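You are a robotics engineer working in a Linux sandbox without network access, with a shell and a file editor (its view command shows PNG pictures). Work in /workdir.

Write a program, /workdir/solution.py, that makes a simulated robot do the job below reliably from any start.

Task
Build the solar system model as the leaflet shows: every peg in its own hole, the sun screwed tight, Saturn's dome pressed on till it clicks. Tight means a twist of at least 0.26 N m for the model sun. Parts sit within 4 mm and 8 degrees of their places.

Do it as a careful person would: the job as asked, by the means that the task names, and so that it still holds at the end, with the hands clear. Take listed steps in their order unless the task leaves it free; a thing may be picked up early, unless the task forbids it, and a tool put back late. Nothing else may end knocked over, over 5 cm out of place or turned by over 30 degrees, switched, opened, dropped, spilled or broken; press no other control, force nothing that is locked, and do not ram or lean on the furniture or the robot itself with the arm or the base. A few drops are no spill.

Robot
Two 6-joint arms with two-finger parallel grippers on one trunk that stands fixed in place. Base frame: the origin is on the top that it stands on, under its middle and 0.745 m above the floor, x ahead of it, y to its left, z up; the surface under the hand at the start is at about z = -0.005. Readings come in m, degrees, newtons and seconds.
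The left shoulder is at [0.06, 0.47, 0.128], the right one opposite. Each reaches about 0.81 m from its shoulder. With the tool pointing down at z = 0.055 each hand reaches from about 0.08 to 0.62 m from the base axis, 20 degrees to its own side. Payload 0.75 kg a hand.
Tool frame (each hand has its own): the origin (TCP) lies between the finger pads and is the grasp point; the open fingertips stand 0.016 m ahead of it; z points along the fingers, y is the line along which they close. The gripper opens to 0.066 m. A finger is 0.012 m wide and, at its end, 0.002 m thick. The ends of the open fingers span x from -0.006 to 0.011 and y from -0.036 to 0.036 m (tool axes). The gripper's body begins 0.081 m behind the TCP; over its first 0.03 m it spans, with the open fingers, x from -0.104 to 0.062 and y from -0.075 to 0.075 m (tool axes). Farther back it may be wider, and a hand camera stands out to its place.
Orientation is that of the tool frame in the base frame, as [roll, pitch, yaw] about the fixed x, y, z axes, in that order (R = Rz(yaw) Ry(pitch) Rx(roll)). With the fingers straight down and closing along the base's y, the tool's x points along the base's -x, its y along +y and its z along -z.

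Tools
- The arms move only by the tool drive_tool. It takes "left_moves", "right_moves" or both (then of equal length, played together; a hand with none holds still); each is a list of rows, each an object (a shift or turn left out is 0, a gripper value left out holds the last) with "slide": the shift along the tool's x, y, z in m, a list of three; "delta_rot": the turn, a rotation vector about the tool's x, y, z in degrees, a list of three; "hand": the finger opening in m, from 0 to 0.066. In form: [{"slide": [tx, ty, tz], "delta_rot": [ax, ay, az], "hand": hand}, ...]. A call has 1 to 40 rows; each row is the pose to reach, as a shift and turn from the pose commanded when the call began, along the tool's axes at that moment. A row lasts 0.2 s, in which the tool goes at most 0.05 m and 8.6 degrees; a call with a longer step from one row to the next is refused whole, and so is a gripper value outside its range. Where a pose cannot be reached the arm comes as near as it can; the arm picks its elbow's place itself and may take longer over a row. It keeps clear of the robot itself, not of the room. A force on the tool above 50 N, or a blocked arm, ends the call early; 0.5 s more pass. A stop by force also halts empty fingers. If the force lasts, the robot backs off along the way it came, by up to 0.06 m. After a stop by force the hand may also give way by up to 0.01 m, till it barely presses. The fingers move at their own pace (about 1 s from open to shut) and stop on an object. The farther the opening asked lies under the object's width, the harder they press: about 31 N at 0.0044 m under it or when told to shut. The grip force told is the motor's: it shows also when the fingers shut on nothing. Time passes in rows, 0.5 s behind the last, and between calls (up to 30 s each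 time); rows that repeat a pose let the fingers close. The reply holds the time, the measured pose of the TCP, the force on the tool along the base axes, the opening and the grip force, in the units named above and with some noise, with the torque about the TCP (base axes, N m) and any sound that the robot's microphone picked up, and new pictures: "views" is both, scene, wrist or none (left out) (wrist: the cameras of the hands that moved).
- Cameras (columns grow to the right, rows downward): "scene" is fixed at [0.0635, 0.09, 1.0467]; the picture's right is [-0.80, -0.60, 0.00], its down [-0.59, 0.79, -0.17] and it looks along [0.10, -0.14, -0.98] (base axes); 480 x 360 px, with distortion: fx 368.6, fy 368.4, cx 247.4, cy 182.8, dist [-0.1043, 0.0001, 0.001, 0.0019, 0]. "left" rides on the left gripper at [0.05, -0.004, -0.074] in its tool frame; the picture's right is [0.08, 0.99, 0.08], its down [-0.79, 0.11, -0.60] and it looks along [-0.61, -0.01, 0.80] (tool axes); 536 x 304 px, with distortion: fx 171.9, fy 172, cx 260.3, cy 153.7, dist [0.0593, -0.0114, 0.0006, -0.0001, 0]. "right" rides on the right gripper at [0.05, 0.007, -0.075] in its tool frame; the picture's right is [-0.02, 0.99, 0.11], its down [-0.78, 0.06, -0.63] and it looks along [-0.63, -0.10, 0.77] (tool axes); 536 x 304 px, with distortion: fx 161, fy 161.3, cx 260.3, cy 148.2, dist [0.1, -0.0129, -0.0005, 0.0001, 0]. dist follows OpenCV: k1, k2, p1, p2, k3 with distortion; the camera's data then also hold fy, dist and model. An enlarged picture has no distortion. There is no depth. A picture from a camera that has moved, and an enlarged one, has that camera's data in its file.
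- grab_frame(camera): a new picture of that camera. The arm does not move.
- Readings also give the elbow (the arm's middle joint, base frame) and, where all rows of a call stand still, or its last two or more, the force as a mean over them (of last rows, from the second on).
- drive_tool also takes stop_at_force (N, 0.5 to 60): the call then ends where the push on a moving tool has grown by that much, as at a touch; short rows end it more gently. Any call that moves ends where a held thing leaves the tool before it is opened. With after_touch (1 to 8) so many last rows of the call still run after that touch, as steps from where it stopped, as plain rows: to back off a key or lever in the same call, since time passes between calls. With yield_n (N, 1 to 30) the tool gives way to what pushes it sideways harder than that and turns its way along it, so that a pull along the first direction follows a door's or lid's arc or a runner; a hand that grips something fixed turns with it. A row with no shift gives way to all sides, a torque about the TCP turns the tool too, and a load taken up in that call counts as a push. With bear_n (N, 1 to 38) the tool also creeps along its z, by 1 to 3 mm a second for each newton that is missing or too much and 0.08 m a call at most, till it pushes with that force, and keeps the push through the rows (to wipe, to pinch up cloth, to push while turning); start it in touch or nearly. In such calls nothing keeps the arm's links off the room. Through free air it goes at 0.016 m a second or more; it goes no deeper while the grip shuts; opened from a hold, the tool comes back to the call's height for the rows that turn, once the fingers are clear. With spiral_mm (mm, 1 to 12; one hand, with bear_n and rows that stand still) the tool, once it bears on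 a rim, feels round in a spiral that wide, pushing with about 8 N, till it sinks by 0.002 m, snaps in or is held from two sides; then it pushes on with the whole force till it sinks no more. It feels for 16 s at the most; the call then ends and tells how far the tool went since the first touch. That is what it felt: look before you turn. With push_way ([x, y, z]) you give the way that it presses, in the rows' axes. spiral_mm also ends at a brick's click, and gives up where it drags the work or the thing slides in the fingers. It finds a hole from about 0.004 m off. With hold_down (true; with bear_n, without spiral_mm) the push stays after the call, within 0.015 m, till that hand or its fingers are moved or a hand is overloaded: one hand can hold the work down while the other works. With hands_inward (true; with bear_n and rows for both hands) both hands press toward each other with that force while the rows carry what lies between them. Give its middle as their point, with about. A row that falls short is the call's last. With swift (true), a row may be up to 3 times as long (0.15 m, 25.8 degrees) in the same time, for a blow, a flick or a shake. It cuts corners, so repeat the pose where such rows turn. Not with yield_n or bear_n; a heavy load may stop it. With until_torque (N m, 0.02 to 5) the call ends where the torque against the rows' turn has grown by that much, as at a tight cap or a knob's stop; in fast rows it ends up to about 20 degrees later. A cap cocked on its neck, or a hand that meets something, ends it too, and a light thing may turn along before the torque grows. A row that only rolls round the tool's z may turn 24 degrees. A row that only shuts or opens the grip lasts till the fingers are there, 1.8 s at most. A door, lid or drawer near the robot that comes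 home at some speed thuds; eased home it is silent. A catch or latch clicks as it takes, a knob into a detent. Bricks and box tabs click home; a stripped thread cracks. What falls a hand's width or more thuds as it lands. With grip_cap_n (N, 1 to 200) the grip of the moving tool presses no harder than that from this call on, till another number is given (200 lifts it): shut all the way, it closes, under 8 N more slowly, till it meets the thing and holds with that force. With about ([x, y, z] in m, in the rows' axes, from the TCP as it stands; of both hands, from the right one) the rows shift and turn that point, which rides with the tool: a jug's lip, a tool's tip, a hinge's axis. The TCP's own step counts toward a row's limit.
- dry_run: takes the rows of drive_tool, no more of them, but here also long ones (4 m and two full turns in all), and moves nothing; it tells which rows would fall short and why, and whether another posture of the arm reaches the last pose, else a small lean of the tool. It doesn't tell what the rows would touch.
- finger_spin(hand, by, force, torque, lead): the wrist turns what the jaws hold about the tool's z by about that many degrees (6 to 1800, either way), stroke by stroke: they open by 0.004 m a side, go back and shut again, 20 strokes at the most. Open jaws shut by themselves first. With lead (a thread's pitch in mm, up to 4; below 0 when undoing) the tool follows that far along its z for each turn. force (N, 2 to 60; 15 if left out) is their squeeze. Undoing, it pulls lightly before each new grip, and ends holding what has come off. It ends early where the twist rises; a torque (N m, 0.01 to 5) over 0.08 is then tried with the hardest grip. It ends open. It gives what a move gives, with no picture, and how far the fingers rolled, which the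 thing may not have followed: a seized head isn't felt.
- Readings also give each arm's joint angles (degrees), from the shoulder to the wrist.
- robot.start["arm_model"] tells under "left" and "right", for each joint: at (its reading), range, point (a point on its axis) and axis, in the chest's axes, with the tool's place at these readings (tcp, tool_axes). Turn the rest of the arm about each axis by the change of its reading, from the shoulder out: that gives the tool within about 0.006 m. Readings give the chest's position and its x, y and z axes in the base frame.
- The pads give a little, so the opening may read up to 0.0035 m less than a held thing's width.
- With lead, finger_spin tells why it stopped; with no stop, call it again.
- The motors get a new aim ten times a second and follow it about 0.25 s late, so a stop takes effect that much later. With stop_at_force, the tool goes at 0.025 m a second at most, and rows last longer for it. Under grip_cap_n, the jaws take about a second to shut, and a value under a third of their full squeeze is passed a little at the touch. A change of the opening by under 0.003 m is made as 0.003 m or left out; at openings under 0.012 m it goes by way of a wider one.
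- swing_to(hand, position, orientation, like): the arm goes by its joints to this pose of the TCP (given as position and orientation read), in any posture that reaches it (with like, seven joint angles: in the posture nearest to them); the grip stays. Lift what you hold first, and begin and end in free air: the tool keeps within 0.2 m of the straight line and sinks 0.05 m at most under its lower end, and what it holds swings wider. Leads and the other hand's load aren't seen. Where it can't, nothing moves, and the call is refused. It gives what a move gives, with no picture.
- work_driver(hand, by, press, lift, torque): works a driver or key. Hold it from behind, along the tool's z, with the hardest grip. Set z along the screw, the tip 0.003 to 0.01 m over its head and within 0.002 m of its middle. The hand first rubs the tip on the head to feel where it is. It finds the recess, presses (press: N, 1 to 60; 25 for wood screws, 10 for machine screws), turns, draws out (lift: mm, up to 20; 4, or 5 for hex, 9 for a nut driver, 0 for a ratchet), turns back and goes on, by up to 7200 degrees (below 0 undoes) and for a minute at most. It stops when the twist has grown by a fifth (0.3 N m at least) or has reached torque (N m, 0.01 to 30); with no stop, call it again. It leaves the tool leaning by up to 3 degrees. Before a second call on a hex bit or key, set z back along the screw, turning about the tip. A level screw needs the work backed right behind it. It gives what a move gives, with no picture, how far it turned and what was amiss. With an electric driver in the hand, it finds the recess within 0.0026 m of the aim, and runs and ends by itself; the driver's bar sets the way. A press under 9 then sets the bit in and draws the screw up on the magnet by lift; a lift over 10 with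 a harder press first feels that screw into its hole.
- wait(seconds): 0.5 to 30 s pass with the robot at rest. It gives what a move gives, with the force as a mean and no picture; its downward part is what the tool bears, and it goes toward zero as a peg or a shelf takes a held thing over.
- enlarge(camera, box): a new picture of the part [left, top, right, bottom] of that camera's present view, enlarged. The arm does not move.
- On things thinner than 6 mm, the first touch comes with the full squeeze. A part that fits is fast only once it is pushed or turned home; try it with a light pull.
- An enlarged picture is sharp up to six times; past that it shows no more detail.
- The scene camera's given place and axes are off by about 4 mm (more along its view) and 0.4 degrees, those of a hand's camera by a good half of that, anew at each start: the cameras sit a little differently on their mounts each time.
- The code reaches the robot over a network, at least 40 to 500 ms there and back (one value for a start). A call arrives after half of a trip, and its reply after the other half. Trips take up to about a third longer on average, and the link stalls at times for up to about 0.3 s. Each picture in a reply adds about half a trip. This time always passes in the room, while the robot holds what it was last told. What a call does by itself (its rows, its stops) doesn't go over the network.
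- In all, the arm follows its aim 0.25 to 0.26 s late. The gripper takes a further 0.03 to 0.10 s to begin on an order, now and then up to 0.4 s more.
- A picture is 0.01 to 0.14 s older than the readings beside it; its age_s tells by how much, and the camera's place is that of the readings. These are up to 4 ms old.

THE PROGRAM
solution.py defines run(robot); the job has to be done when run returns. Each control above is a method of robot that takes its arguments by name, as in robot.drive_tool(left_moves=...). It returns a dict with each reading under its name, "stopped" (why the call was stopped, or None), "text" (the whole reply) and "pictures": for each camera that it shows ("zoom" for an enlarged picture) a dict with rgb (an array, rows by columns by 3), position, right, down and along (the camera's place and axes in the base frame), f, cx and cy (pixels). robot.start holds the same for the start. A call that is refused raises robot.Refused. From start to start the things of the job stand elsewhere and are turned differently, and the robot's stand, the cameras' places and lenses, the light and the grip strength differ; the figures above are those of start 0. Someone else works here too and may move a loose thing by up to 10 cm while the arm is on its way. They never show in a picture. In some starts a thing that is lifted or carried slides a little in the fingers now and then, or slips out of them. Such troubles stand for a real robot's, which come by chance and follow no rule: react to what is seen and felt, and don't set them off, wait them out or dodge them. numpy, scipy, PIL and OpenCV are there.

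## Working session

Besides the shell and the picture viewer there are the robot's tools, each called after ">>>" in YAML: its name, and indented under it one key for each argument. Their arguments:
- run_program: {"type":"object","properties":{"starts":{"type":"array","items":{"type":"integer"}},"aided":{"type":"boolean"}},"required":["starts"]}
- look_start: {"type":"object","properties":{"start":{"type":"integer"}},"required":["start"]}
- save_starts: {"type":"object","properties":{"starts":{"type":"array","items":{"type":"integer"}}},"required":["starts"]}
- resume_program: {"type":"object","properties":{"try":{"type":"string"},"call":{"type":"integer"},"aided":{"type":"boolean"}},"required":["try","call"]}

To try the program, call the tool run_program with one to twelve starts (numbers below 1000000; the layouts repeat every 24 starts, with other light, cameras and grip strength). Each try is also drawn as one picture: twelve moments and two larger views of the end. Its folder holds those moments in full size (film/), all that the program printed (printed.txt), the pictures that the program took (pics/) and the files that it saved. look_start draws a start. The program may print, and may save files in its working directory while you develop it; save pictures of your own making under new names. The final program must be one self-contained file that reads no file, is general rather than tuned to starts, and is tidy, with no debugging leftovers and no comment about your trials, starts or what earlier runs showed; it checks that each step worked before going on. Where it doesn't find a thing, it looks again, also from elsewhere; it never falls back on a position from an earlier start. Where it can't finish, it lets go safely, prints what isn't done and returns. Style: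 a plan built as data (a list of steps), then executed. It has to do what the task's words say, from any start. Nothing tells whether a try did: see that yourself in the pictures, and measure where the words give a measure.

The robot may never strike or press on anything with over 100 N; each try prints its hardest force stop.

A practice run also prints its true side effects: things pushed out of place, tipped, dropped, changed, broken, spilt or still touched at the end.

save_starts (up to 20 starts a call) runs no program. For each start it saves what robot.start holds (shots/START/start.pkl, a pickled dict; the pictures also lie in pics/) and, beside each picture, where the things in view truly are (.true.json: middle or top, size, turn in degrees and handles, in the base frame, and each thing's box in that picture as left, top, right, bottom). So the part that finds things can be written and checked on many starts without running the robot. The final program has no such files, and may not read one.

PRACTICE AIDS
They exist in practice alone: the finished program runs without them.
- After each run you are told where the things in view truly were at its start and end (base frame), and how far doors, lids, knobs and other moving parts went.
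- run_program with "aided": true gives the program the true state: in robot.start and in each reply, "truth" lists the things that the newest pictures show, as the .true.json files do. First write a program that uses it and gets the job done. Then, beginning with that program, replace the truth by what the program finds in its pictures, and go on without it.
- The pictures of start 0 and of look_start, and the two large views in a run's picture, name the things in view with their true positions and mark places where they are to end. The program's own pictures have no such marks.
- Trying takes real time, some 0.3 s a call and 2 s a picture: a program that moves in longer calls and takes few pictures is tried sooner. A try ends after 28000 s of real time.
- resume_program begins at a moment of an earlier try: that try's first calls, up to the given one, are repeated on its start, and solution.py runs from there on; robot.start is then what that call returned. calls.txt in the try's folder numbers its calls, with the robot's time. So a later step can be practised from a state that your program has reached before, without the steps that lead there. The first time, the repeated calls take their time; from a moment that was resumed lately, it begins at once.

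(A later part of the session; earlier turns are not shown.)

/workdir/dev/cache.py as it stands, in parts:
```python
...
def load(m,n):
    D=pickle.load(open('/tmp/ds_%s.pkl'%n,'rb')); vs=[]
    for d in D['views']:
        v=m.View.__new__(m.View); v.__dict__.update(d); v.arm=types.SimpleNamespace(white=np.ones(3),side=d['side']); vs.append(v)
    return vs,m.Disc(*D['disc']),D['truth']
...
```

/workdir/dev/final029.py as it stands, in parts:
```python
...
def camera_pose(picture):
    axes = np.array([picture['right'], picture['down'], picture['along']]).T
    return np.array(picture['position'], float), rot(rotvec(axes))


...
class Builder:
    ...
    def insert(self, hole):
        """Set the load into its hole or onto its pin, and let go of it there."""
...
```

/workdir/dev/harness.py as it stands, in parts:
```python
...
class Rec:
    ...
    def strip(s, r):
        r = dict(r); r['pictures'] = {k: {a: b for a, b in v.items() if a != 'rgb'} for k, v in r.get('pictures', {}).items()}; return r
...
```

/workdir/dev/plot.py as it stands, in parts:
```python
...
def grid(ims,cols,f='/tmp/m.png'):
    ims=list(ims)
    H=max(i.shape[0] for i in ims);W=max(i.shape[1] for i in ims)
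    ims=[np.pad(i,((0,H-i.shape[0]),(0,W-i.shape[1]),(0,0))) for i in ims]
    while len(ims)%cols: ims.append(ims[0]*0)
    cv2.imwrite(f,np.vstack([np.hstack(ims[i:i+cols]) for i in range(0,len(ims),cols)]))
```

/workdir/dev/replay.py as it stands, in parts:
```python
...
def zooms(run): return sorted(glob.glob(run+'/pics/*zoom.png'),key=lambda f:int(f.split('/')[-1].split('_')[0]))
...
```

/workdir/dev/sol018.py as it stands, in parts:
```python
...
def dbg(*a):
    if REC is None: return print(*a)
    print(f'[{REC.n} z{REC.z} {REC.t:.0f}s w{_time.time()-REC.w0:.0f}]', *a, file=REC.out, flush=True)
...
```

>>> run_program:
  starts: [141,142,143,144,145,146,147,148,149,150,151,152]

```text
start 141: the program ran to its end; ended at 1129 s after 830 calls; force stops 0; side effects: none; picture: runs/029_start141/film.png
truly, at the start (base frame, m): model mercury middle [0.298, -0.307, 0.021], turned 127.0 degrees; model venus middle [0.384, 0.398, 0.002], turned -179.0 degrees; model earth middle [0.174, -0.261, 0.024], turned -134.0 degrees; model mars middle [0.436, 0.251, 0.028], turned 25.0 degrees; model jupiter middle [0.362, 0.265, 0.037], turned -144.0 degrees; saturn bowl middle [0.324, -0.149, 0.031], turned 63.0 degrees; model uranus middle [0.104, 0.104, 0.026], turned 31.0 degrees; model neptune middle [0.444, 0.376, 0.026], turned 107.0 degrees; model moon middle [0.186, 0.284, 0.02], turned 178.0 degrees; saturn ring middle [0.324, -0.229, 0.014], turned 91.0 degrees; model sun middle [0.378, -0.128, 0.023], turned -119.0 degrees; saturn dome middle [0.407, -0.231, 0.025], turned -177.0 degrees; orbit disc middle [0.333, 0.04, 0.016], turned -91.0 degrees; cream work board middle [0.333, 0.04, 0.007], turned -91.0 degrees; pink t-shirt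 middle [0.354, -0.435, 0.026], its own corners (two of the hem, then the upper outer ends) [[0.357, -0.514, -0.004], [0.35, -0.442, -0.005], [0.453, -0.388, -0.005], [0.276, -0.488, -0.005]], the middle of its top edge [0.378, -0.352, -0.001], 20% lying open; solar system leaflet middle [0.612, 0.055, 0.127], turned -91.0 degrees
truly, at the end (base frame, m): model mercury middle [0.29, 0.059, 0.032], turned 40.0 degrees; model venus middle [0.305, -0.005, 0.034], turned 86.0 degrees; model earth middle [0.312, 0.103, 0.035], turned 109.0 degrees; model mars middle [0.263, 0.018, 0.033], turned 56.0 degrees; model jupiter middle [0.387, 0.105, 0.042], turned -151.0 degrees; saturn bowl middle [0.396, -0.023, 0.036], turned 36.0 degrees; model uranus middle [0.322, -0.056, 0.037], turned 17.0 degrees; model neptune middle [0.438, 0.05, 0.037], turned -26.0 degrees; model moon middle [0.275, 0.115, 0.031], turned 82.0 degrees; saturn ring middle [0.396, -0.023, 0.057], turned 33.0 degrees; model sun middle [0.333, 0.042, 0.051], turned -107.0 degrees; saturn dome middle [0.396, -0.023, 0.07], turned 132.0 degrees; pink t-shirt middle [0.354, -0.435, 0.026], its own corners (two of the hem, then the upper outer ends) [[0.357, -0.514, -0.004], [0.35, -0.442, -0.005], [0.453, -0.388, -0.005], [0.276, -0.488, -0.005]], the middle of its top edge [0.378, -0.352, -0.001], 20% lying open
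The model is built.

start 142: the program ran to its end; ended at 1011 s after 811 calls; force stops 0; side effects: none; picture: runs/029_start142/film.png
truly, at the start (base frame, m): model mercury middle [0.251, 0.273, 0.027], turned -38.0 degrees; model venus middle [0.296, 0.26, 0.029], turned 169.0 degrees; model earth middle [0.158, -0.073, 0.024], turned -112.0 degrees; model mars middle [0.211, -0.215, 0.028], turned -84.0 degrees; model jupiter middle [0.42, 0.211, 0.037], turned -167.0 degrees; saturn bowl middle [0.319, -0.218, 0.031], turned -71.0 degrees; model uranus middle [0.145, 0.058, 0.026], turned 74.0 degrees; model neptune middle [0.317, 0.21, 0.032], turned 35.0 degrees; model moon middle [0.153, 0.233, 0.026], turned -15.0 degrees; saturn ring middle [0.326, -0.295, 0.015], turned 103.0 degrees; model sun middle [0.408, -0.231, 0.031], turned -118.0 degrees; saturn dome middle [0.408, -0.288, 0.025], turned -85.0 degrees; orbit disc middle [0.308, -0.034, 0.016], turned -85.0 degrees; cream work board middle [0.308, -0.034, 0.008], turned -85.0 degrees; solar system leaflet middle [0.56, -0.016, 0.128], turned -86.0 degrees; pink t-shirt middle [0.38, -0.504, 0.027], its own corners (two of the hem, then the upper outer ends) [[0.392, -0.582, -0.003], [0.377, -0.511, -0.004], [0.474, -0.446, -0.004], [0.308, -0.565, -0.004]], the middle of its top edge [0.395, -0.419, 0.0], 20% lying open
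truly, at the end (base frame, m): model mercury middle [0.261, -0.029, 0.031], turned -103.0 degrees; model venus middle [0.28, -0.09, 0.034], turned -169.0 degrees; model earth middle [0.278, 0.015, 0.035], turned -89.0 degrees; model mars middle [0.238, -0.071, 0.033], turned 127.0 degrees; model jupiter middle [0.351, 0.023, 0.042], turned -164.0 degrees; saturn bowl middle [0.369, -0.1, 0.036], turned -89.0 degrees; model uranus middle [0.301, -0.138, 0.037], turned 84.0 degrees; model neptune middle [0.405, -0.026, 0.036], turned 72.0 degrees; model moon middle [0.242, 0.024, 0.031], turned 112.0 degrees; saturn ring middle [0.369, -0.1, 0.056], turned 58.0 degrees; model sun middle [0.303, -0.042, 0.05], turned 119.0 degrees; saturn dome middle [0.368, -0.1, 0.069], turned 171.0 degrees; pink t-shirt middle [0.38, -0.504, 0.027], its own corners (two of the hem, then the upper outer ends) [[0.392, -0.582, -0.003], [0.377, -0.511, -0.004], [0.474, -0.446, -0.004], [0.308, -0.565, -0.004]], the middle of its top edge [0.395, -0.419, 0.0], 20% lying open
The model is built.

start 143: the program ran to its end; ended at 1049 s after 818 calls; force stops 0; side effects: none; picture: runs/029_start143/film.png
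truly, at the start (base frame, m): model mercury middle [0.195, -0.335, 0.029], turned 117.0 degrees; model venus middle [0.346, 0.139, 0.032], turned 30.0 degrees; model earth middle [0.161, -0.271, 0.027], turned -109.0 degrees; model mars middle [0.408, 0.154, 0.031], turned 56.0 degrees; model jupiter middle [0.245, 0.331, 0.034], turned -99.0 degrees; saturn bowl middle [0.305, -0.215, 0.034], turned -108.0 degrees; model uranus middle [0.307, 0.24, 0.035], turned 92.0 degrees; model neptune middle [0.197, 0.177, 0.035], turned -63.0 degrees; model moon middle [0.168, 0.238, 0.029], turned 35.0 degrees; saturn ring middle [0.308, -0.294, 0.017], turned 86.0 degrees; model sun middle [0.425, -0.187, 0.026], turned 76.0 degrees; saturn dome middle [0.391, -0.291, 0.028], turned -88.0 degrees; orbit disc middle [0.303, -0.028, 0.019], turned -88.0 degrees; cream work board middle [0.303, -0.028, 0.01], turned -88.0 degrees; solar system leaflet middle [0.565, 0.08, 0.13], turned -89.0 degrees; pink t-shirt middle [0.351, -0.502, 0.029], its own corners (two of the hem, then the upper outer ends) [[0.358, -0.58, -0.001], [0.347, -0.509, -0.001], [0.447, -0.449, -0.001], [0.276, -0.559, -0.001]], the middle of its top edge [0.37, -0.417, 0.003], 20% lying open
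truly, at the end (base frame, m): model mercury middle [0.259, -0.017, 0.034], turned 178.0 degrees; model venus middle [0.277, -0.079, 0.037], turned 51.0 degrees; model earth middle [0.279, 0.027, 0.038], turned 67.0 degrees; model mars middle [0.235, -0.058, 0.036], turned 83.0 degrees; model jupiter middle [0.353, 0.033, 0.045], turned 95.0 degrees; saturn bowl middle [0.368, -0.092, 0.039], turned -144.0 degrees; model uranus middle [0.297, -0.128, 0.04], turned 163.0 degrees; model neptune middle [0.406, -0.018, 0.04], turned -8.0 degrees; model moon middle [0.242, 0.038, 0.034], turned -76.0 degrees; saturn ring middle [0.368, -0.092, 0.06], turned -84.0 degrees; model sun middle [0.302, -0.031, 0.053], turned 133.0 degrees; saturn dome middle [0.368, -0.092, 0.072], turned -86.0 degrees; pink t-shirt middle [0.351, -0.502, 0.029], its own corners (two of the hem, then the upper outer ends) [[0.358, -0.58, -0.001], [0.347, -0.509, -0.001], [0.447, -0.449, -0.001], [0.276, -0.559, -0.001]], the middle of its top edge [0.37, -0.417, 0.003], 20% lying open
The model is built.

start 144: the program ran to its end; ended at 1301 s after 803 calls; force stops 0; side effects: none; picture: runs/029_start144/film.png
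truly, at the start (base frame, m): model venus middle [0.37, 0.319, 0.022], turned -45.0 degrees; model earth middle [0.111, -0.192, 0.023], turned -79.0 degrees; model mars middle [0.457, 0.118, 0.021], turned 122.0 degrees; model jupiter middle [0.338, 0.204, 0.035], turned 69.0 degrees; saturn bowl middle [0.307, -0.221, 0.03], turned -39.0 degrees; model uranus middle [0.175, 0.168, 0.025], turned -103.0 degrees; model neptune middle [0.438, 0.28, 0.025], turned 164.0 degrees; saturn ring middle [0.301, -0.314, 0.014], turned 70.0 degrees; model sun middle [0.386, -0.261, 0.03], turned 131.0 degrees; saturn dome middle [0.381, -0.316, 0.024], turned -91.0 degrees; orbit disc middle [0.312, -0.06, 0.016], turned -91.0 degrees; cream work board middle [0.312, -0.06, 0.007], turned -91.0 degrees; pink t-shirt middle [0.331, -0.535, 0.027], its own corners (two of the hem, then the upper outer ends) [[0.334, -0.614, -0.003], [0.327, -0.542, -0.004], [0.431, -0.488, -0.004], [0.253, -0.588, -0.004]], the middle of its top edge [0.356, -0.452, 0.0], 20% lying open; solar system leaflet middle [0.581, -0.066, 0.128], turned -91.0 degrees
truly, at the end (base frame, m): model mercury middle [0.271, -0.047, 0.03], turned 160.0 degrees; model venus middle [0.283, -0.107, 0.033], turned -23.0 degrees; model earth middle [0.292, -0.006, 0.033], turned 59.0 degrees; model mars middle [0.244, -0.085, 0.032], turned 123.0 degrees; model jupiter middle [0.363, -0.005, 0.04], turned 120.0 degrees; saturn bowl middle [0.369, -0.126, 0.034], turned -74.0 degrees; model uranus middle [0.3, -0.156, 0.036], turned -84.0 degrees; model neptune middle [0.411, -0.058, 0.035], turned 28.0 degrees; model moon middle [0.258, 0.007, 0.03], turned 5.0 degrees; saturn ring middle [0.369, -0.125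, 0.055], turned 18.0 degrees; model sun middle [0.311, -0.063, 0.048], turned 178.0 degrees; saturn dome middle [0.369, -0.126, 0.067], turned 152.0 degrees; pink t-shirt middle [0.331, -0.535, 0.027], its own corners (two of the hem, then the upper outer ends) [[0.334, -0.614, -0.003], [0.327, -0.542, -0.004], [0.431, -0.488, -0.004], [0.253, -0.588, -0.004]], the middle of its top edge [0.356, -0.452, 0.0], 20% lying open; orbit disc middle [0.311, -0.063, 0.016], turned -92.0 degrees
The model is built.

start 145: the program ran to its end; ended at 1391 s after 773 calls; force stops 0; side effects: none; picture: runs/029_start145/film.png
truly, at the start (base frame, m): model mercury middle [0.134, -0.288, 0.016], turned -13.0 degrees; model venus middle [0.435, 0.228, -0.001], turned 86.0 degrees; model earth middle [0.108, -0.087, 0.019], turned -102.0 degrees; model mars middle [0.317, 0.333, 0.017], turned -170.0 degrees; model jupiter middle [0.238, 0.276, 0.031], turned 153.0 degrees; saturn bowl middle [0.354, -0.188, 0.025], turned 124.0 degrees; model uranus middle [0.104, 0.006, 0.021], turned -32.0 degrees; model neptune middle [0.3, 0.195, 0.026], turned 148.0 degrees; model moon middle [0.183, 0.272, 0.021], turned 129.0 degrees; saturn ring middle [0.32, -0.26, 0.01], turned 110.0 degrees; model sun middle [0.422, -0.186, 0.018], turned 103.0 degrees; saturn dome middle [0.398, -0.253, 0.02], turned -85.0 degrees; orbit disc middle [0.301, -0.012, 0.012], turned -85.0 degrees; cream work board middle [0.301, -0.012, 0.004], turned -85.0 degrees; solar system leaflet middle [0.565, -0.04, 0.124], turned -84.0 degrees; pink t-shirt middle [0.376, -0.482, 0.023], its own corners (two of the hem, then the upper outer ends) [[0.389, -0.56, -0.007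], [0.373, -0.489, -0.007], [0.47, -0.423, -0.007], [0.305, -0.543, -0.007]], the middle of its top edge [0.391, -0.396, -0.003], 20% lying open
truly, at the end (base frame, m): model mercury middle [0.26, -0.001, 0.026], turned 140.0 degrees; model venus middle [0.28, -0.058, 0.028], turned 67.0 degrees; model earth middle [0.276, 0.041, 0.029], turned -68.0 degrees; model mars middle [0.239, -0.041, 0.027], turned -72.0 degrees; model jupiter middle [0.345, 0.051, 0.036], turned -153.0 degrees; saturn bowl middle [0.365, -0.066, 0.03], turned 132.0 degrees; model uranus middle [0.301, -0.104, 0.031], turned -76.0 degrees; model neptune middle [0.398, 0.005, 0.031], turned -169.0 degrees; model moon middle [0.242, 0.05, 0.025], turned -111.0 degrees; saturn ring middle [0.366, -0.066, 0.05], turned 56.0 degrees; model sun middle [0.301, -0.012, 0.044], turned 15.0 degrees; saturn dome middle [0.365, -0.066, 0.062], turned -75.0 degrees; pink t-shirt middle [0.376, -0.482, 0.023], its own corners (two of the hem, then the upper outer ends) [[0.389, -0.56, -0.007], [0.373, -0.489, -0.007], [0.47, -0.423, -0.007], [0.305, -0.543, -0.007]], the middle of its top edge [0.391, -0.396, -0.003], 20% lying open
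The model is built.

start 146: the program ran to its end; ended at 1011 s after 784 calls; force stops 0; side effects: none; picture: runs/029_start146/film.png
truly, at the start (base frame, m): model mercury middle [0.067, -0.033, 0.023], turned 110.0 degrees; model venus middle [0.418, 0.307, 0.032], turned 101.0 degrees; model earth middle [0.18, -0.097, 0.027], turned 128.0 degrees; model mars middle [0.342, 0.36, 0.009], turned -136.0 degrees; model jupiter middle [0.487, 0.413, 0.034], turned 23.0 degrees; saturn bowl middle [0.325, -0.151, 0.034], turned 52.0 degrees; model uranus middle [0.138, 0.163, 0.029], turned 129.0 degrees; model neptune middle [0.458, 0.345, 0.035], turned -43.0 degrees; model moon middle [0.25, 0.304, 0.029], turned 102.0 degrees; saturn ring middle [0.317, -0.231, 0.017], turned -113.0 degrees; model sun middle [0.391, -0.137, 0.033], turned 148.0 degrees; saturn dome middle [0.4, -0.239, 0.028], turned -96.0 degrees; orbit disc middle [0.35, 0.037, 0.019], turned -96.0 degrees; cream work board middle [0.35, 0.037, 0.01], turned -96.0 degrees; solar system leaflet middle [0.617, 0.003, 0.13], turned -94.0 degrees; pink t-shirt middle [0.329, -0.439, 0.029], its own corners (two of the hem, then the upper outer ends) [[0.325, -0.518, -0.001], [0.324, -0.445, -0.002], [0.432, -0.4, -0.002], [0.247, -0.485, -0.002]], the middle of its top edge [0.361, -0.358, 0.002], 20% lying open
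truly, at the end (base frame, m): model mercury middle [0.307, 0.059, 0.034], turned -49.0 degrees; model venus middle [0.316, -0.006, 0.037], turned 53.0 degrees; model earth middle [0.333, 0.101, 0.038], turned 141.0 degrees; model mars middle [0.277, 0.021, 0.036], turned 3.0 degrees; model jupiter middle [0.407, 0.096, 0.045], turned -62.0 degrees; saturn bowl middle [0.405, -0.032, 0.039], turned 139.0 degrees; model uranus middle [0.329, -0.058, 0.04], turned 152.0 degrees; model neptune middle [0.454, 0.036, 0.04], turned -30.0 degrees; model moon middle [0.298, 0.117, 0.034], turned -19.0 degrees; saturn ring middle [0.405, -0.033, 0.06], turned 169.0 degrees; model sun middle [0.348, 0.039, 0.054], turned 70.0 degrees; saturn dome middle [0.405, -0.032, 0.073], turned -124.0 degrees; pink t-shirt middle [0.329, -0.439, 0.029], its own corners (two of the hem, then the upper outer ends) [[0.325, -0.518, -0.001], [0.324, -0.445, -0.002], [0.432, -0.4, -0.002], [0.247, -0.485, -0.002]], the middle of its top edge [0.361, -0.358, 0.002], 20% lying open
The model is built.

start 147: the program ran to its end; ended at 1223 s after 931 calls; force stops 0; side effects: none; picture: runs/029_start147/film.png
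truly, at the start (base frame, m): model mercury middle [0.132, -0.216, 0.024], turned 24.0 degrees; model venus middle [0.335, 0.247, 0.026], turned 163.0 degrees; model earth middle [0.207, -0.244, 0.033], turned -151.0 degrees; model mars middle [0.435, 0.049, 0.031], turned 152.0 degrees; model jupiter middle [0.322, 0.067, 0.04], turned 2.0 degrees; saturn bowl middle [0.298, -0.28, 0.034], turned -57.0 degrees; model uranus middle [0.165, 0.129, 0.029], turned -46.0 degrees; model neptune middle [0.44, 0.132, 0.035], turned -73.0 degrees; model moon middle [0.221, 0.184, 0.029], turned -62.0 degrees; saturn ring middle [0.291, -0.358, 0.018], turned -106.0 degrees; model sun middle [0.37, -0.298, 0.034], turned -138.0 degrees; saturn dome middle [0.375, -0.365, 0.028], turned -11.0 degrees; orbit disc middle [0.317, -0.094, 0.02], turned -95.0 degrees; cream work board middle [0.317, -0.094, 0.011], turned -95.0 degrees; solar system leaflet middle [0.572, -0.126, 0.131], turned -94.0 degrees; pink t-shirt middle [0.31, -0.57, 0.03], its own corners (two of the hem, then the upper outer ends) [[0.308, -0.649, -0.001], [0.305, -0.577, -0.001], [0.412, -0.529, -0.001], [0.229, -0.619, -0.001]], the middle of its top edge [0.339, -0.488, 0.003], 20% lying open
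truly, at the end (base frame, m): model mercury middle [0.333, -0.142, 0.035], turned 91.0 degrees; model venus middle [0.397, -0.151, 0.037], turned 14.0 degrees; model earth middle [0.3, -0.107, 0.038], turned 63.0 degrees; model mars middle [0.36, -0.181, 0.036], turned -155.0 degrees; model jupiter middle [0.325, -0.037, 0.045], turned 13.0 degrees; saturn bowl middle [0.446, -0.074, 0.039], turned 163.0 degrees; model uranus middle [0.45, -0.153, 0.04], turned -57.0 degrees; model neptune middle [0.394, -0.009, 0.04], turned -98.0 degrees; model moon middle [0.276, -0.135, 0.034], turned 8.0 degrees; saturn ring middle [0.446, -0.074, 0.06], turned 79.0 degrees; model sun middle [0.363, -0.109, 0.054], turned 54.0 degrees; saturn dome middle [0.446, -0.074, 0.073], turned -115.0 degrees; pink t-shirt middle [0.31, -0.57, 0.03], its own corners (two of the hem, then the upper outer ends) [[0.308, -0.649, -0.001], [0.305, -0.577, -0.001], [0.412, -0.529, -0.001], [0.229, -0.619, -0.001]], the middle of its top edge [0.339, -0.488, 0.003], 20% lying open; orbit disc middle [0.363, -0.109, 0.02], turned -22.0 degrees; cream work board middle [0.318, -0.094, 0.011], turned -94.0 degrees; jacket middle [-0.062, 0.721, 0.32], turned 0.0 degrees
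Trouble: the venus is not where it was
The model is built.

start 148: the program ran to its end; ended at 1046 s after 747 calls; force stops 0; side effects: none; picture: runs/029_start148/film.png
truly, at the start (base frame, m): model mercury middle [0.161, -0.286, 0.023], turned 160.0 degrees; model venus middle [0.343, 0.201, 0.031], turned -51.0 degrees; model earth middle [0.173, -0.219, 0.026], turned 177.0 degrees; model mars middle [0.296, 0.3, 0.024], turned -174.0 degrees; model jupiter middle [0.307, -0.209, 0.039], turned 28.0 degrees; saturn bowl middle [0.449, 0.154, 0.033], turned -48.0 degrees; model uranus middle [0.129, 0.024, 0.029], turned -75.0 degrees; model neptune middle [0.455, 0.224, 0.034], turned 54.0 degrees; model moon middle [0.203, 0.197, 0.028], turned 173.0 degrees; saturn ring middle [0.303, -0.303, 0.017], turned 73.0 degrees; model sun middle [0.372, -0.25, 0.033], turned 160.0 degrees; saturn dome middle [0.384, -0.306, 0.027], turned -92.0 degrees; orbit disc middle [0.316, -0.045, 0.019], turned -92.0 degrees; cream work board middle [0.316, -0.045, 0.01], turned -92.0 degrees; solar system leaflet middle [0.586, -0.029, 0.131], turned -92.0 degrees; pink t-shirt middle [0.332, -0.521, 0.03], its own corners (two of the hem, then the upper outer ends) [[0.334, -0.6, -0.001], [0.328, -0.527, -0.001], [0.432, -0.474, -0.001], [0.253, -0.573, -0.001]], the middle of its top edge [0.357, -0.438, 0.003], 20% lying open
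truly, at the end (base frame, m): model mercury middle [0.276, -0.031, 0.034], turned -31.0 degrees; model venus middle [0.29, -0.092, 0.036], turned -153.0 degrees; model earth middle [0.297, 0.011, 0.037], turned 18.0 degrees; model mars middle [0.25, -0.07, 0.035], turned -80.0 degrees; model jupiter middle [0.369, 0.013, 0.044], turned 14.0 degrees; saturn bowl middle [0.377, -0.11, 0.038], turned -128.0 degrees; model uranus middle [0.307, -0.141, 0.039], turned -80.0 degrees; model neptune middle [0.418, -0.04, 0.039], turned 73.0 degrees; model moon middle [0.262, 0.024, 0.033], turned -67.0 degrees; saturn ring middle [0.377, -0.11, 0.059], turned 29.0 degrees; model sun middle [0.317, -0.047, 0.052], turned 50.0 degrees; saturn dome middle [0.377, -0.11, 0.071], turned -97.0 degrees; pink t-shirt middle [0.332, -0.521, 0.03], its own corners (two of the hem, then the upper outer ends) [[0.334, -0.6, -0.001], [0.328, -0.527, -0.001], [0.432, -0.474, -0.001], [0.253, -0.573, -0.001]], the middle of its top edge [0.357, -0.438, 0.003], 20% lying open
The model is built.

start 149: the program ran to its end; ended at 947 s after 756 calls; force stops 0; side effects: none; picture: runs/029_start149/film.png
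truly, at the start (base frame, m): model venus middle [0.364, 0.097, 0.028], turned -59.0 degrees; model earth middle [0.112, -0.091, 0.023], turned -23.0 degrees; model mars middle [0.42, 0.269, 0.021], turned 179.0 degrees; model jupiter middle [0.266, -0.245, 0.035], turned -36.0 degrees; saturn bowl middle [0.241, 0.225, 0.029], turned 50.0 degrees; model uranus middle [0.375, 0.238, 0.031], turned -172.0 degrees; model neptune middle [0.14, 0.153, 0.03], turned 124.0 degrees; model moon middle [0.221, -0.278, 0.025], turned -168.0 degrees; saturn ring middle [0.269, -0.321, 0.014], turned -85.0 degrees; model sun middle [0.369, -0.238, 0.022], turned -125.0 degrees; saturn dome middle [0.348, -0.318, 0.024], turned -88.0 degrees; orbit disc middle [0.266, -0.067, 0.016], turned -88.0 degrees; cream work board middle [0.266, -0.067, 0.007], turned -88.0 degrees; solar system leaflet middle [0.528, -0.101, 0.128], turned -88.0 degrees
truly, at the end (base frame, m): model mercury middle [0.228, -0.054, 0.03], turned -144.0 degrees; model venus middle [0.243, -0.113, 0.032], turned -105.0 degrees; model earth middle [0.247, -0.012, 0.033], turned 148.0 degrees; model mars middle [0.203, -0.092, 0.031], turned -143.0 degrees; model jupiter middle [0.318, -0.008, 0.04], turned 5.0 degrees; saturn bowl middle [0.329, -0.128, 0.034], turned -51.0 degrees; model uranus middle [0.261, -0.161, 0.035], turned -122.0 degrees; model neptune middle [0.368, -0.059, 0.035], turned -169.0 degrees; model moon middle [0.213, 0.0, 0.029], turned -138.0 degrees; saturn ring middle [0.329, -0.128, 0.054], turned -124.0 degrees; model sun middle [0.268, -0.068, 0.048], turned -139.0 degrees; saturn dome middle [0.329, -0.128, 0.066], turned -109.0 degrees; pink t-shirt middle [0.31,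 -0.541, 0.027], its own corners (two of the hem, then the upper outer ends) [[0.317, -0.62, -0.004], [0.306, -0.548, -0.004], [0.407, -0.489, -0.004], [0.235, -0.598, -0.004]], the middle of its top edge [0.33, -0.456, 0.0], 20% lying open; orbit disc middle [0.268, -0.068, 0.016], turned -90.0 degrees; solar system leaflet middle [0.528, -0.101, 0.128], turned -88.0 degrees
The model is built.

start 150: the program ran to its end; ended at 1110 s after 799 calls; force stops 0; side effects: none; picture: runs/029_start150/film.png
truly, at the start (base frame, m): model mercury middle [0.314, 0.333, 0.028], turned -44.0 degrees; model venus middle [0.428, 0.205, 0.03], turned 8.0 degrees; model earth middle [0.169, -0.114, 0.025], turned -104.0 degrees; model mars middle [0.207, -0.259, 0.029], turned -157.0 degrees; model jupiter middle [0.399, 0.37, 0.032], turned -66.0 degrees; saturn bowl middle [0.308, -0.117, 0.032], turned -30.0 degrees; model uranus middle [0.178, 0.186, 0.028], turned -39.0 degrees; model neptune middle [0.445, 0.305, 0.033], turned 55.0 degrees; model moon middle [0.233, 0.378, 0.021], turned -30.0 degrees; saturn ring middle [0.307, -0.231, 0.016], turned -81.0 degrees; model sun middle [0.454, -0.157, 0.023], turned -14.0 degrees; saturn dome middle [0.39, -0.234, 0.026], turned -93.0 degrees; orbit disc middle [0.324, 0.031, 0.018], turned -93.0 degrees; cream work board middle [0.324, 0.031, 0.009], turned -93.0 degrees; solar system leaflet middle [0.597, 0.026, 0.129], turned -92.0 degrees; pink t-shirt middle [0.333, -0.444, 0.028], its own corners (two of the hem, then the upper outer ends) [[0.334, -0.524, -0.002], [0.328, -0.451, -0.002], [0.433, -0.4, -0.003], [0.253, -0.496, -0.003]], the middle of its top edge [0.359, -0.362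, 0.001], 20% lying open
truly, at the end (base frame, m): model mercury middle [0.285, 0.049, 0.033], turned 48.0 degrees; model venus middle [0.297, -0.013, 0.035], turned -29.0 degrees; model earth middle [0.308, 0.092, 0.036], turned -91.0 degrees; model mars middle [0.257, 0.011, 0.034], turned -49.0 degrees; model jupiter middle [0.38, 0.092, 0.043], turned -78.0 degrees; saturn bowl middle [0.385, -0.034, 0.037], turned -63.0 degrees; model uranus middle [0.312, -0.063, 0.038], turned 98.0 degrees; model neptune middle [0.429, 0.035, 0.038], turned 54.0 degrees; model moon middle [0.273, 0.105, 0.032], turned 62.0 degrees; saturn ring middle [0.385, -0.034, 0.058], turned -126.0 degrees; model sun middle [0.326, 0.032, 0.051], turned -141.0 degrees; saturn dome middle [0.385, -0.034, 0.07], turned -115.0 degrees; pink t-shirt middle [0.333, -0.444, 0.028], its own corners (two of the hem, then the upper outer ends) [[0.334, -0.524, -0.002], [0.328, -0.451, -0.002], [0.433, -0.4, -0.003], [0.253, -0.496, -0.003]], the middle of its top edge [0.359, -0.362, 0.001], 20% lying open
The model is built.

start 151: the program ran to its end; ended at 1263 s after 809 calls; force stops 0; side effects: none; picture: runs/029_start151/film.png
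truly, at the start (base frame, m): model mercury middle [0.153, -0.342, 0.018], turned -121.0 degrees; model venus middle [0.418, 0.139, 0.027], turned -25.0 degrees; model earth middle [0.249, -0.21, 0.027], turned 59.0 degrees; model mars middle [0.478, 0.186, 0.02], turned 101.0 degrees; model jupiter middle [0.346, 0.245, 0.035], turned -100.0 degrees; saturn bowl middle [0.311, -0.233, 0.028], turned -124.0 degrees; model uranus middle [0.267, 0.136, 0.03], turned 18.0 degrees; model neptune middle [0.431, 0.224, 0.029], turned 74.0 degrees; model moon middle [0.252, 0.235, 0.023], turned 0.0 degrees; saturn ring middle [0.302, -0.337, 0.012], turned -99.0 degrees; model sun middle [0.442, -0.235, 0.019], turned -13.0 degrees; saturn dome middle [0.386, -0.34, 0.022], turned -92.0 degrees; orbit disc middle [0.315, -0.07, 0.014], turned -92.0 degrees; cream work board middle [0.315, -0.07, 0.005], turned -92.0 degrees; solar system leaflet middle [0.584, -0.136, 0.125], turned -92.0 degrees; pink t-shirt middle [0.33, -0.545, 0.024], its own corners (two of the hem, then the upper outer ends) [[0.333, -0.625, -0.006], [0.326, -0.552, -0.007], [0.43, -0.499, -0.007], [0.252, -0.598, -0.007]], the middle of its top edge [0.356, -0.462, -0.003], 20% lying open
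truly, at the end (base frame, m): model mercury middle [0.273, -0.053, 0.029], turned 68.0 degrees; model venus middle [0.286, -0.116, 0.032], turned -25.0 degrees; model earth middle [0.296, -0.009, 0.032], turned 84.0 degrees; model mars middle [0.245, -0.092, 0.03], turned 105.0 degrees; model jupiter middle [0.37, -0.009, 0.04], turned -62.0 degrees; saturn bowl middle [0.376, -0.136, 0.033], turned -152.0 degrees; model uranus middle [0.303, -0.167, 0.035], turned 53.0 degrees; model neptune middle [0.42, -0.065, 0.034], turned 102.0 degrees; model moon middle [0.26, 0.004, 0.028], turned 100.0 degrees; saturn ring middle [0.376, -0.135, 0.055], turned 107.0 degrees; model sun middle [0.315, -0.07, 0.048], turned 87.0 degrees; saturn dome middle [0.376, -0.136, 0.067], turned 151.0 degrees; pink t-shirt middle [0.33, -0.545, 0.024], its own corners (two of the hem, then the upper outer ends) [[0.333, -0.625, -0.006], [0.326, -0.552, -0.007], [0.43, -0.499, -0.007], [0.252, -0.598, -0.007]], the middle of its top edge [0.356, -0.462, -0.003], 20% lying open; orbit disc middle [0.315, -0.07, 0.014], turned -92.0 degrees
The model is built.

start 152: the program ran to its end; ended at 1342 s after 792 calls; force stops 0; side effects: none; picture: runs/029_start152/film.png
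truly, at the start (base frame, m): model mercury middle [0.25, -0.221, 0.024], turned 60.0 degrees; model venus middle [0.349, 0.282, 0.027], turned -171.0 degrees; model earth middle [0.185, -0.146, 0.022], turned 3.0 degrees; model mars middle [0.382, 0.319, 0.02], turned -159.0 degrees; model jupiter middle [0.484, -0.23, 0.034], turned -167.0 degrees; saturn bowl middle [0.341, 0.115, 0.028], turned -2.0 degrees; model uranus middle [0.157, 0.094, 0.024], turned 116.0 degrees; model neptune middle [0.435, 0.309, 0.023], turned -161.0 degrees; model moon middle [0.252, 0.237, 0.023], turned -27.0 degrees; saturn ring middle [0.353, -0.29, 0.012], turned -95.0 degrees; model sun middle [0.412, -0.221, 0.028], turned -47.0 degrees; saturn dome middle [0.434, -0.28, 0.022], turned -83.0 degrees; orbit disc middle [0.327, -0.032, 0.014], turned -83.0 degrees; cream work board middle [0.327, -0.032, 0.006], turned -83.0 degrees; solar system leaflet middle [0.6, -0.016, 0.126], turned -84.0 degrees; pink t-shirt middle [0.414, -0.5, 0.025], its own corners (two of the hem, then the upper outer ends) [[0.428, -0.578, -0.005], [0.411, -0.508, -0.006], [0.506, -0.44, -0.006], [0.344, -0.564, -0.006]], the middle of its top edge [0.427, -0.414, -0.002], 20% lying open
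truly, at the end (base frame, m): model mercury middle [0.282, -0.028, 0.029], turned -99.0 degrees; model venus middle [0.306, -0.086, 0.031], turned -137.0 degrees; model earth middle [0.296, 0.018, 0.032], turned -114.0 degrees; model mars middle [0.263, -0.07, 0.03], turned -103.0 degrees; model jupiter middle [0.366, 0.032, 0.039], turned -147.0 degrees; saturn bowl middle [0.395, -0.088, 0.033], turned 36.0 degrees; model uranus middle [0.331, -0.131, 0.034], turned 120.0 degrees; model neptune middle [0.424, -0.012, 0.034], turned -139.0 degrees; model moon middle [0.259, 0.024, 0.028], turned 72.0 degrees; saturn ring middle [0.395, -0.088, 0.054], turned -138.0 degrees; model sun middle [0.325, -0.036, 0.047], turned 19.0 degrees; saturn dome middle [0.395, -0.088, 0.066], turned -76.0 degrees; pink t-shirt middle [0.414, -0.5, 0.025], its own corners (two of the hem, then the upper outer ends) [[0.428, -0.578, -0.005], [0.411, -0.508, -0.006], [0.506, -0.44, -0.006], [0.344, -0.564, -0.006]], the middle of its top edge [0.427, -0.414, -0.002], 20% lying open
The model is built.
```

View /workdir/runs/029_start147/film.png

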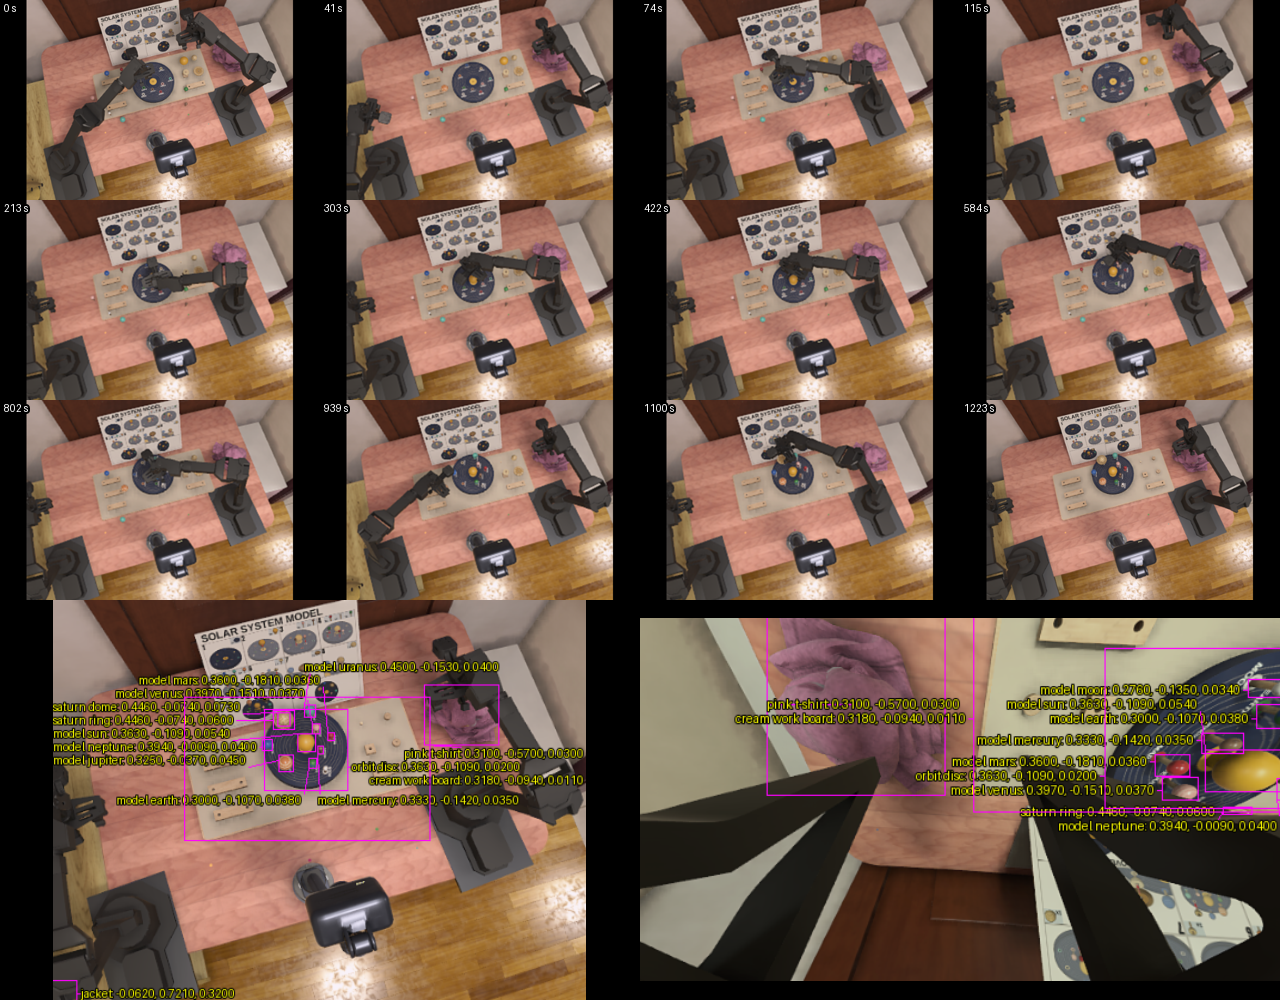

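```bash
cd /workdir && cmp solution.py dev/final029.py && python3 - <<'E'
L=[l.split() for l in open('/workdir/runs/029_start147/calls.txt')]
k=0
for l in L:
    if l[3]=='enlarge':
        k+=1
        if 158<k<215: print(l[0],l[1],k-1,end=' | ')
E
```

```text
186 125.9 158 | 187 126.1 159 | 188 126.2 160 | 191 168.5 161 | 193 172.1 162 | 195 176.8 163 | 197 181.4 164 | 200 191.3 165 | 208 202.0 166 | 211 210.1 167 | 212 210.3 168 | 223 223.8 169 | 224 224.0 170 | 228 236.1 171 | 229 236.3 172 | 242 255.7 173 | 243 255.8 174 | 248 271.3 175 | 249 271.5 176 | 262 292.5 177 | 263 292.6 178 | 268 308.0 179 | 269 308.2 180 | 282 327.7 181 | 283 327.9 182 | 288 343.6 183 | 289 343.8 184 | 357 406.7 185 | 358 406.8 186 | 363 432.8 187 | 371 442.2 188 | 374 448.7 189 | 375 448.9 190 | 389 465.1 191 | 390 465.3 192 | 395 478.7 193 | 403 488.1 194 | 407 497.9 195 | 408 498.8 196 | 409 499.0 197 | 423 515.7 198 | 424 516.6 199 | 425 516.9 200 | 428 524.6 201 | 429 524.7 202 | 430 524.9 203 | 431 525.0 204 | 432 525.1 205 | 433 525.3 206 | 434 525.4 207 | 436 530.1 208 | 437 530.2 209 | 438 530.4 210 | 439 530.5 211 | 440 530.7 212 | 441 530.8 213 | 
```

```bash
cd /workdir && export OMP_NUM_THREADS=1 && python3 - <<'E'
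import sys,json; sys.path.insert(0,'dev')
from replay import *; import plot
z=zooms('runs/029_start147'); ims=[]
for i in (185,187,188,189,190,191,192,193,194,195,196,197,198,199,200):
    im=cv2.imread(z[i]); cv2.putText(im,str(i),(4,20),0,.7,(0,255,0),2); ims.append(im)
    j=json.load(open(z[i].replace('.png','.json'))); print(i,j['position'],j['along'])
plot.grid(ims,3)
E
sed -n '388,428p' runs/029_start147/calls.txt | tr '\n' ';'
```

```text
185 [0.2933, -0.0556, 0.1795] [0.2819, -0.4831, -0.8289]
187 [0.3659, 0.3036, 0.1494] [-0.4163, -0.6327, -0.6531]
188 [0.3669, 0.3001, 0.147] [-0.3979, -0.6544, -0.643]
189 [0.2394, 0.0366, 0.1727] [0.2363, -0.6491, -0.7231]
190 [0.2393, 0.0367, 0.1725] [0.2365, -0.6492, -0.723]
191 [0.2389, 0.046, 0.1599] [0.2726, -0.687, -0.6736]
192 [0.2389, 0.046, 0.1599] [0.2726, -0.6869, -0.6737]
193 [0.2102, 0.0067, 0.1596] [0.6117, -0.2716, -0.7429]
194 [0.2122, 0.0003, 0.1437] [0.626, -0.2684, -0.7322]
195 [0.2511, -0.1902, 0.1739] [0.3493, 0.6456, -0.6792]
196 [0.2511, -0.1902, 0.1737] [0.349, 0.6452, -0.6796]
197 [0.2511, -0.1902, 0.1737] [0.349, 0.6451, -0.6797]
198 [0.2448, -0.1873, 0.1665] [0.3786, 0.6169, -0.6899]
199 [0.2448, -0.1873, 0.1665] [0.3786, 0.6168, -0.69]
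200 [0.2448, -0.1873, 0.1665] [0.3786, 0.6168, -0.69]
388 465.1 s drive_tool;389 465.1 s enlarge;390 465.3 s enlarge;391 469.0 s drive_tool;392 473.2 s drive_tool;393 477.2 s drive_tool;394 478.6 s drive_tool;395 478.7 s enlarge;396 481.1 s drive_tool;397 482.1 s drive_tool;398 483.1 s drive_tool;399 484.1 s drive_tool;400 485.2 s drive_tool;401 486.4 s drive_tool;402 488.0 s drive_tool;403 488.1 s enlarge;404 492.3 s drive_tool;405 496.1 s drive_tool;406 497.8 s drive_tool;407 497.9 s enlarge;408 498.8 s enlarge;409 499.0 s enlarge;410 502.1 s drive_tool;411 503.1 s drive_tool;412 504.1 s drive_tool;413 505.1 s drive_tool;414 506.1 s drive_tool;415 507.4 s drive_tool;416 508.4 s drive_tool;417 509.4 s drive_tool;418 510.4 s drive_tool;419 511.4 s drive_tool;420 512.8 s drive_tool;421 513.8 s drive_tool;422 515.6 s drive_tool;423 515.7 s enlarge;424 516.6 s enlarge;425 516.9 s enlarge;426 519.7 s drive_tool;427 524.5 s drive_tool;428 524.6 s enlarge;
```

View /tmp/m.png

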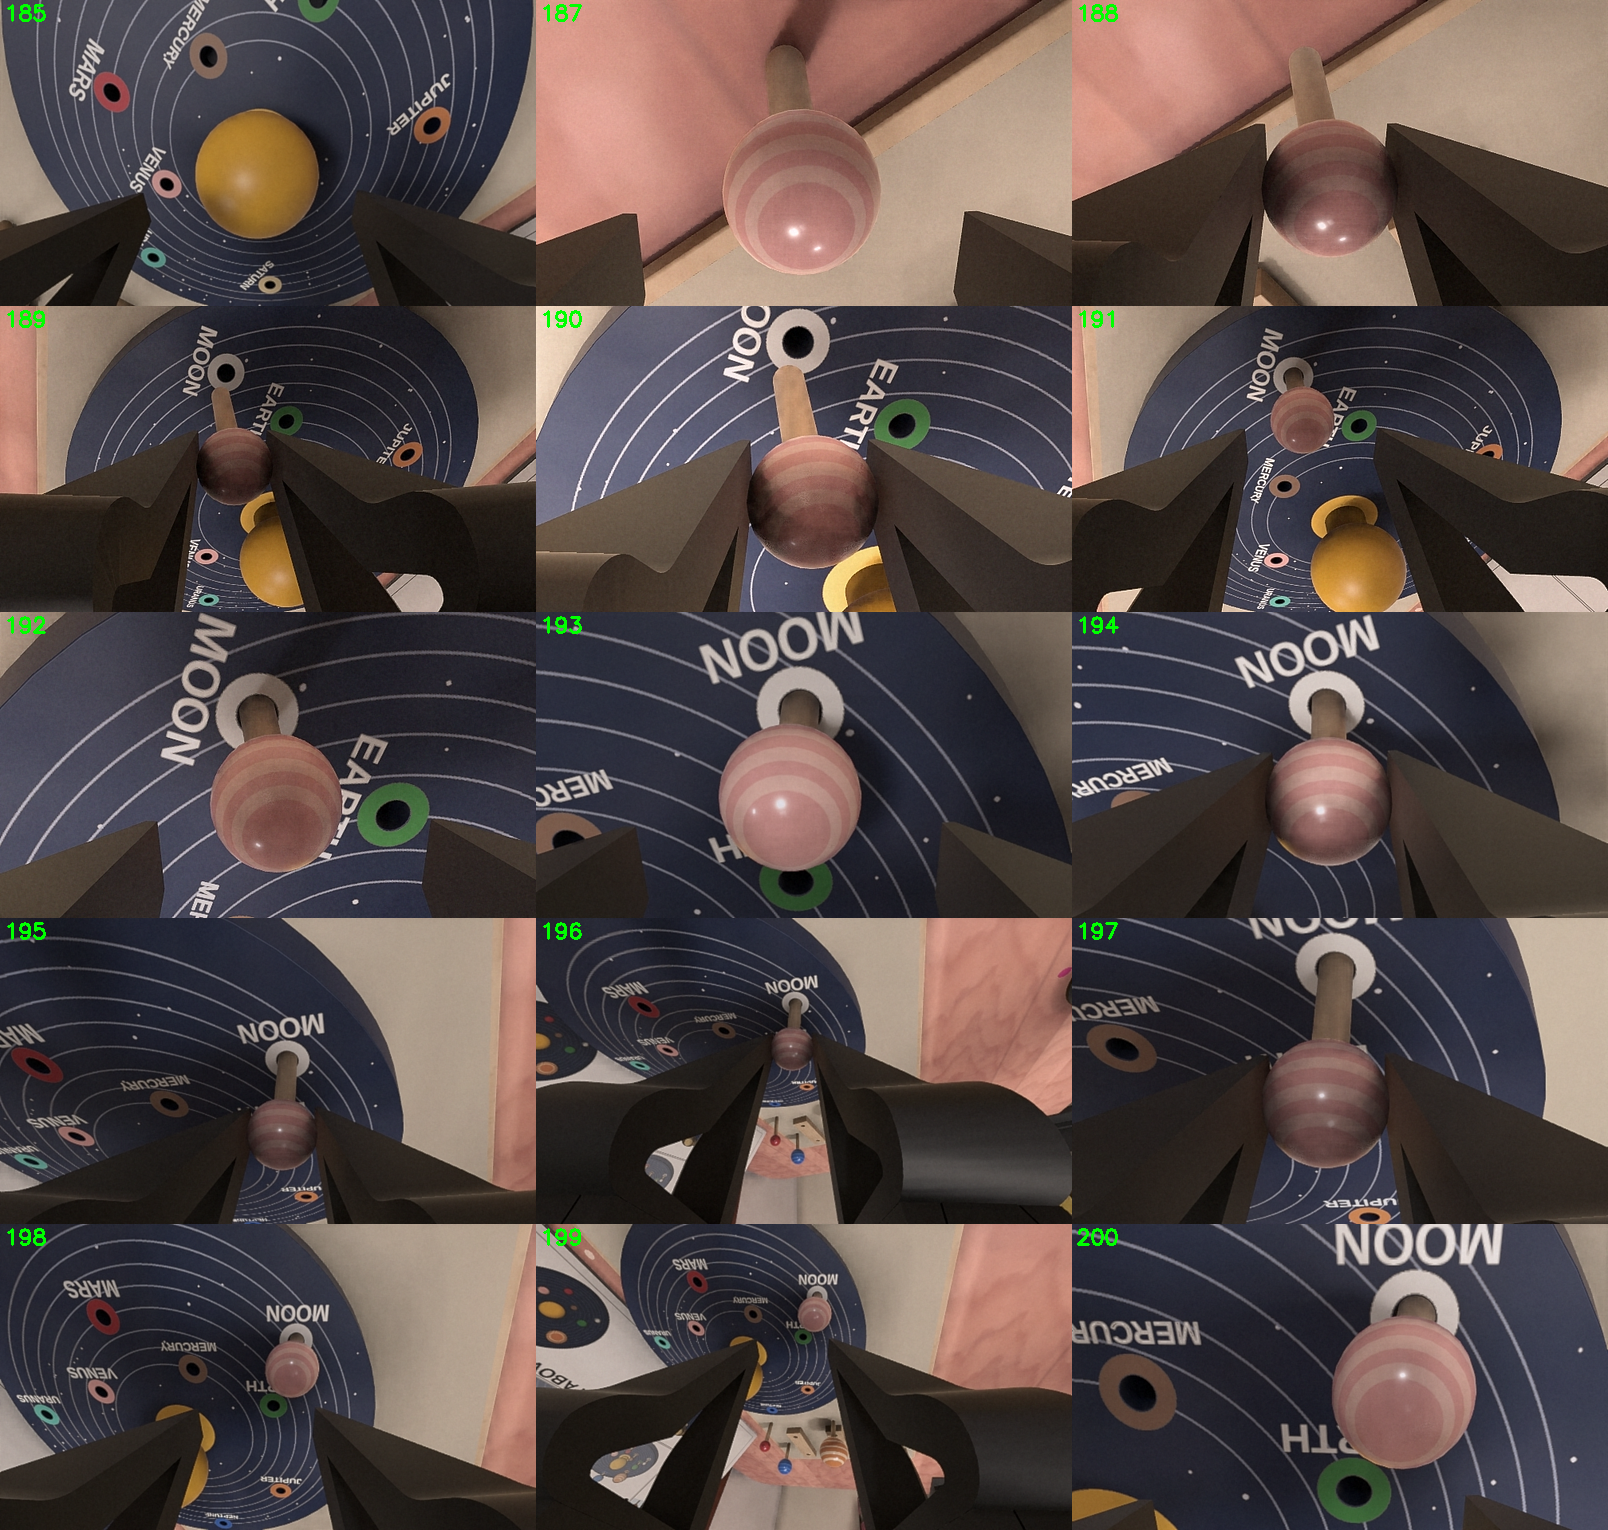

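```bash
cd /workdir && export OMP_NUM_THREADS=1 && python3 - <<'E'
import glob,re,numpy as np
D=[];nt=[];after=[]
for f in sorted(glob.glob('runs/02[1-8]*/dbg.txt')):
    step='';parked=False;moves=0;first=False
    for l in open(f):
        if 'STEP' in l: step=l.split('STEP')[1].strip(); parked=False
        if 'MOVE' in l:
            w=l.split('MOVE')[1].split(); first=parked; parked=w[2] not in (w[0],'None')
        if 'NO TRACK' in l: nt.append((f.split('/')[1],step))
        m=re.search(r'\]   disc \[(.*?)\] \[(.*?)\]',l)
        if m:
            v=np.array((m[1]+' '+m[2]).split(),float); D.append(v)
            if first: after.append((round(np.hypot(*v[:2]),1),v[5],f.split('/')[1],step)); first=False
D=np.array(D); print(len(D),'z',np.sort(abs(D[:,2]))[-5:],'tilt',np.sort(np.hypot(D[:,3],D[:,4]))[-5:].round(2)); print(nt); print(len(after),sorted(after)[-8:])
E
```

```text
1666 z [1.1 1.1 1.1 1.3 1.9] tilt [0.27 0.27 0.29 0.3  0.31]
[('021_start92', 'fit earth'), ('021_start92', 'fit earth'), ('021_start92', 'fit earth'), ('021_start94', 'fit sun'), ('022_start100', 'fit bowl'), ('022_start100', 'fit bowl'), ('023_start114', 'fit sun'), ('024_start1', 'fit mars'), ('024_start1', 'fit mars'), ('028_start113', 'click dome'), ('028_start113', 'straighten dome'), ('028_start137', 'straighten dome')]
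2 [(np.float64(0.6), np.float64(0.18), '022_start101', 'fit uranus'), (np.float64(1.2), np.float64(0.05), '024_start1', 'fit mars')]
```

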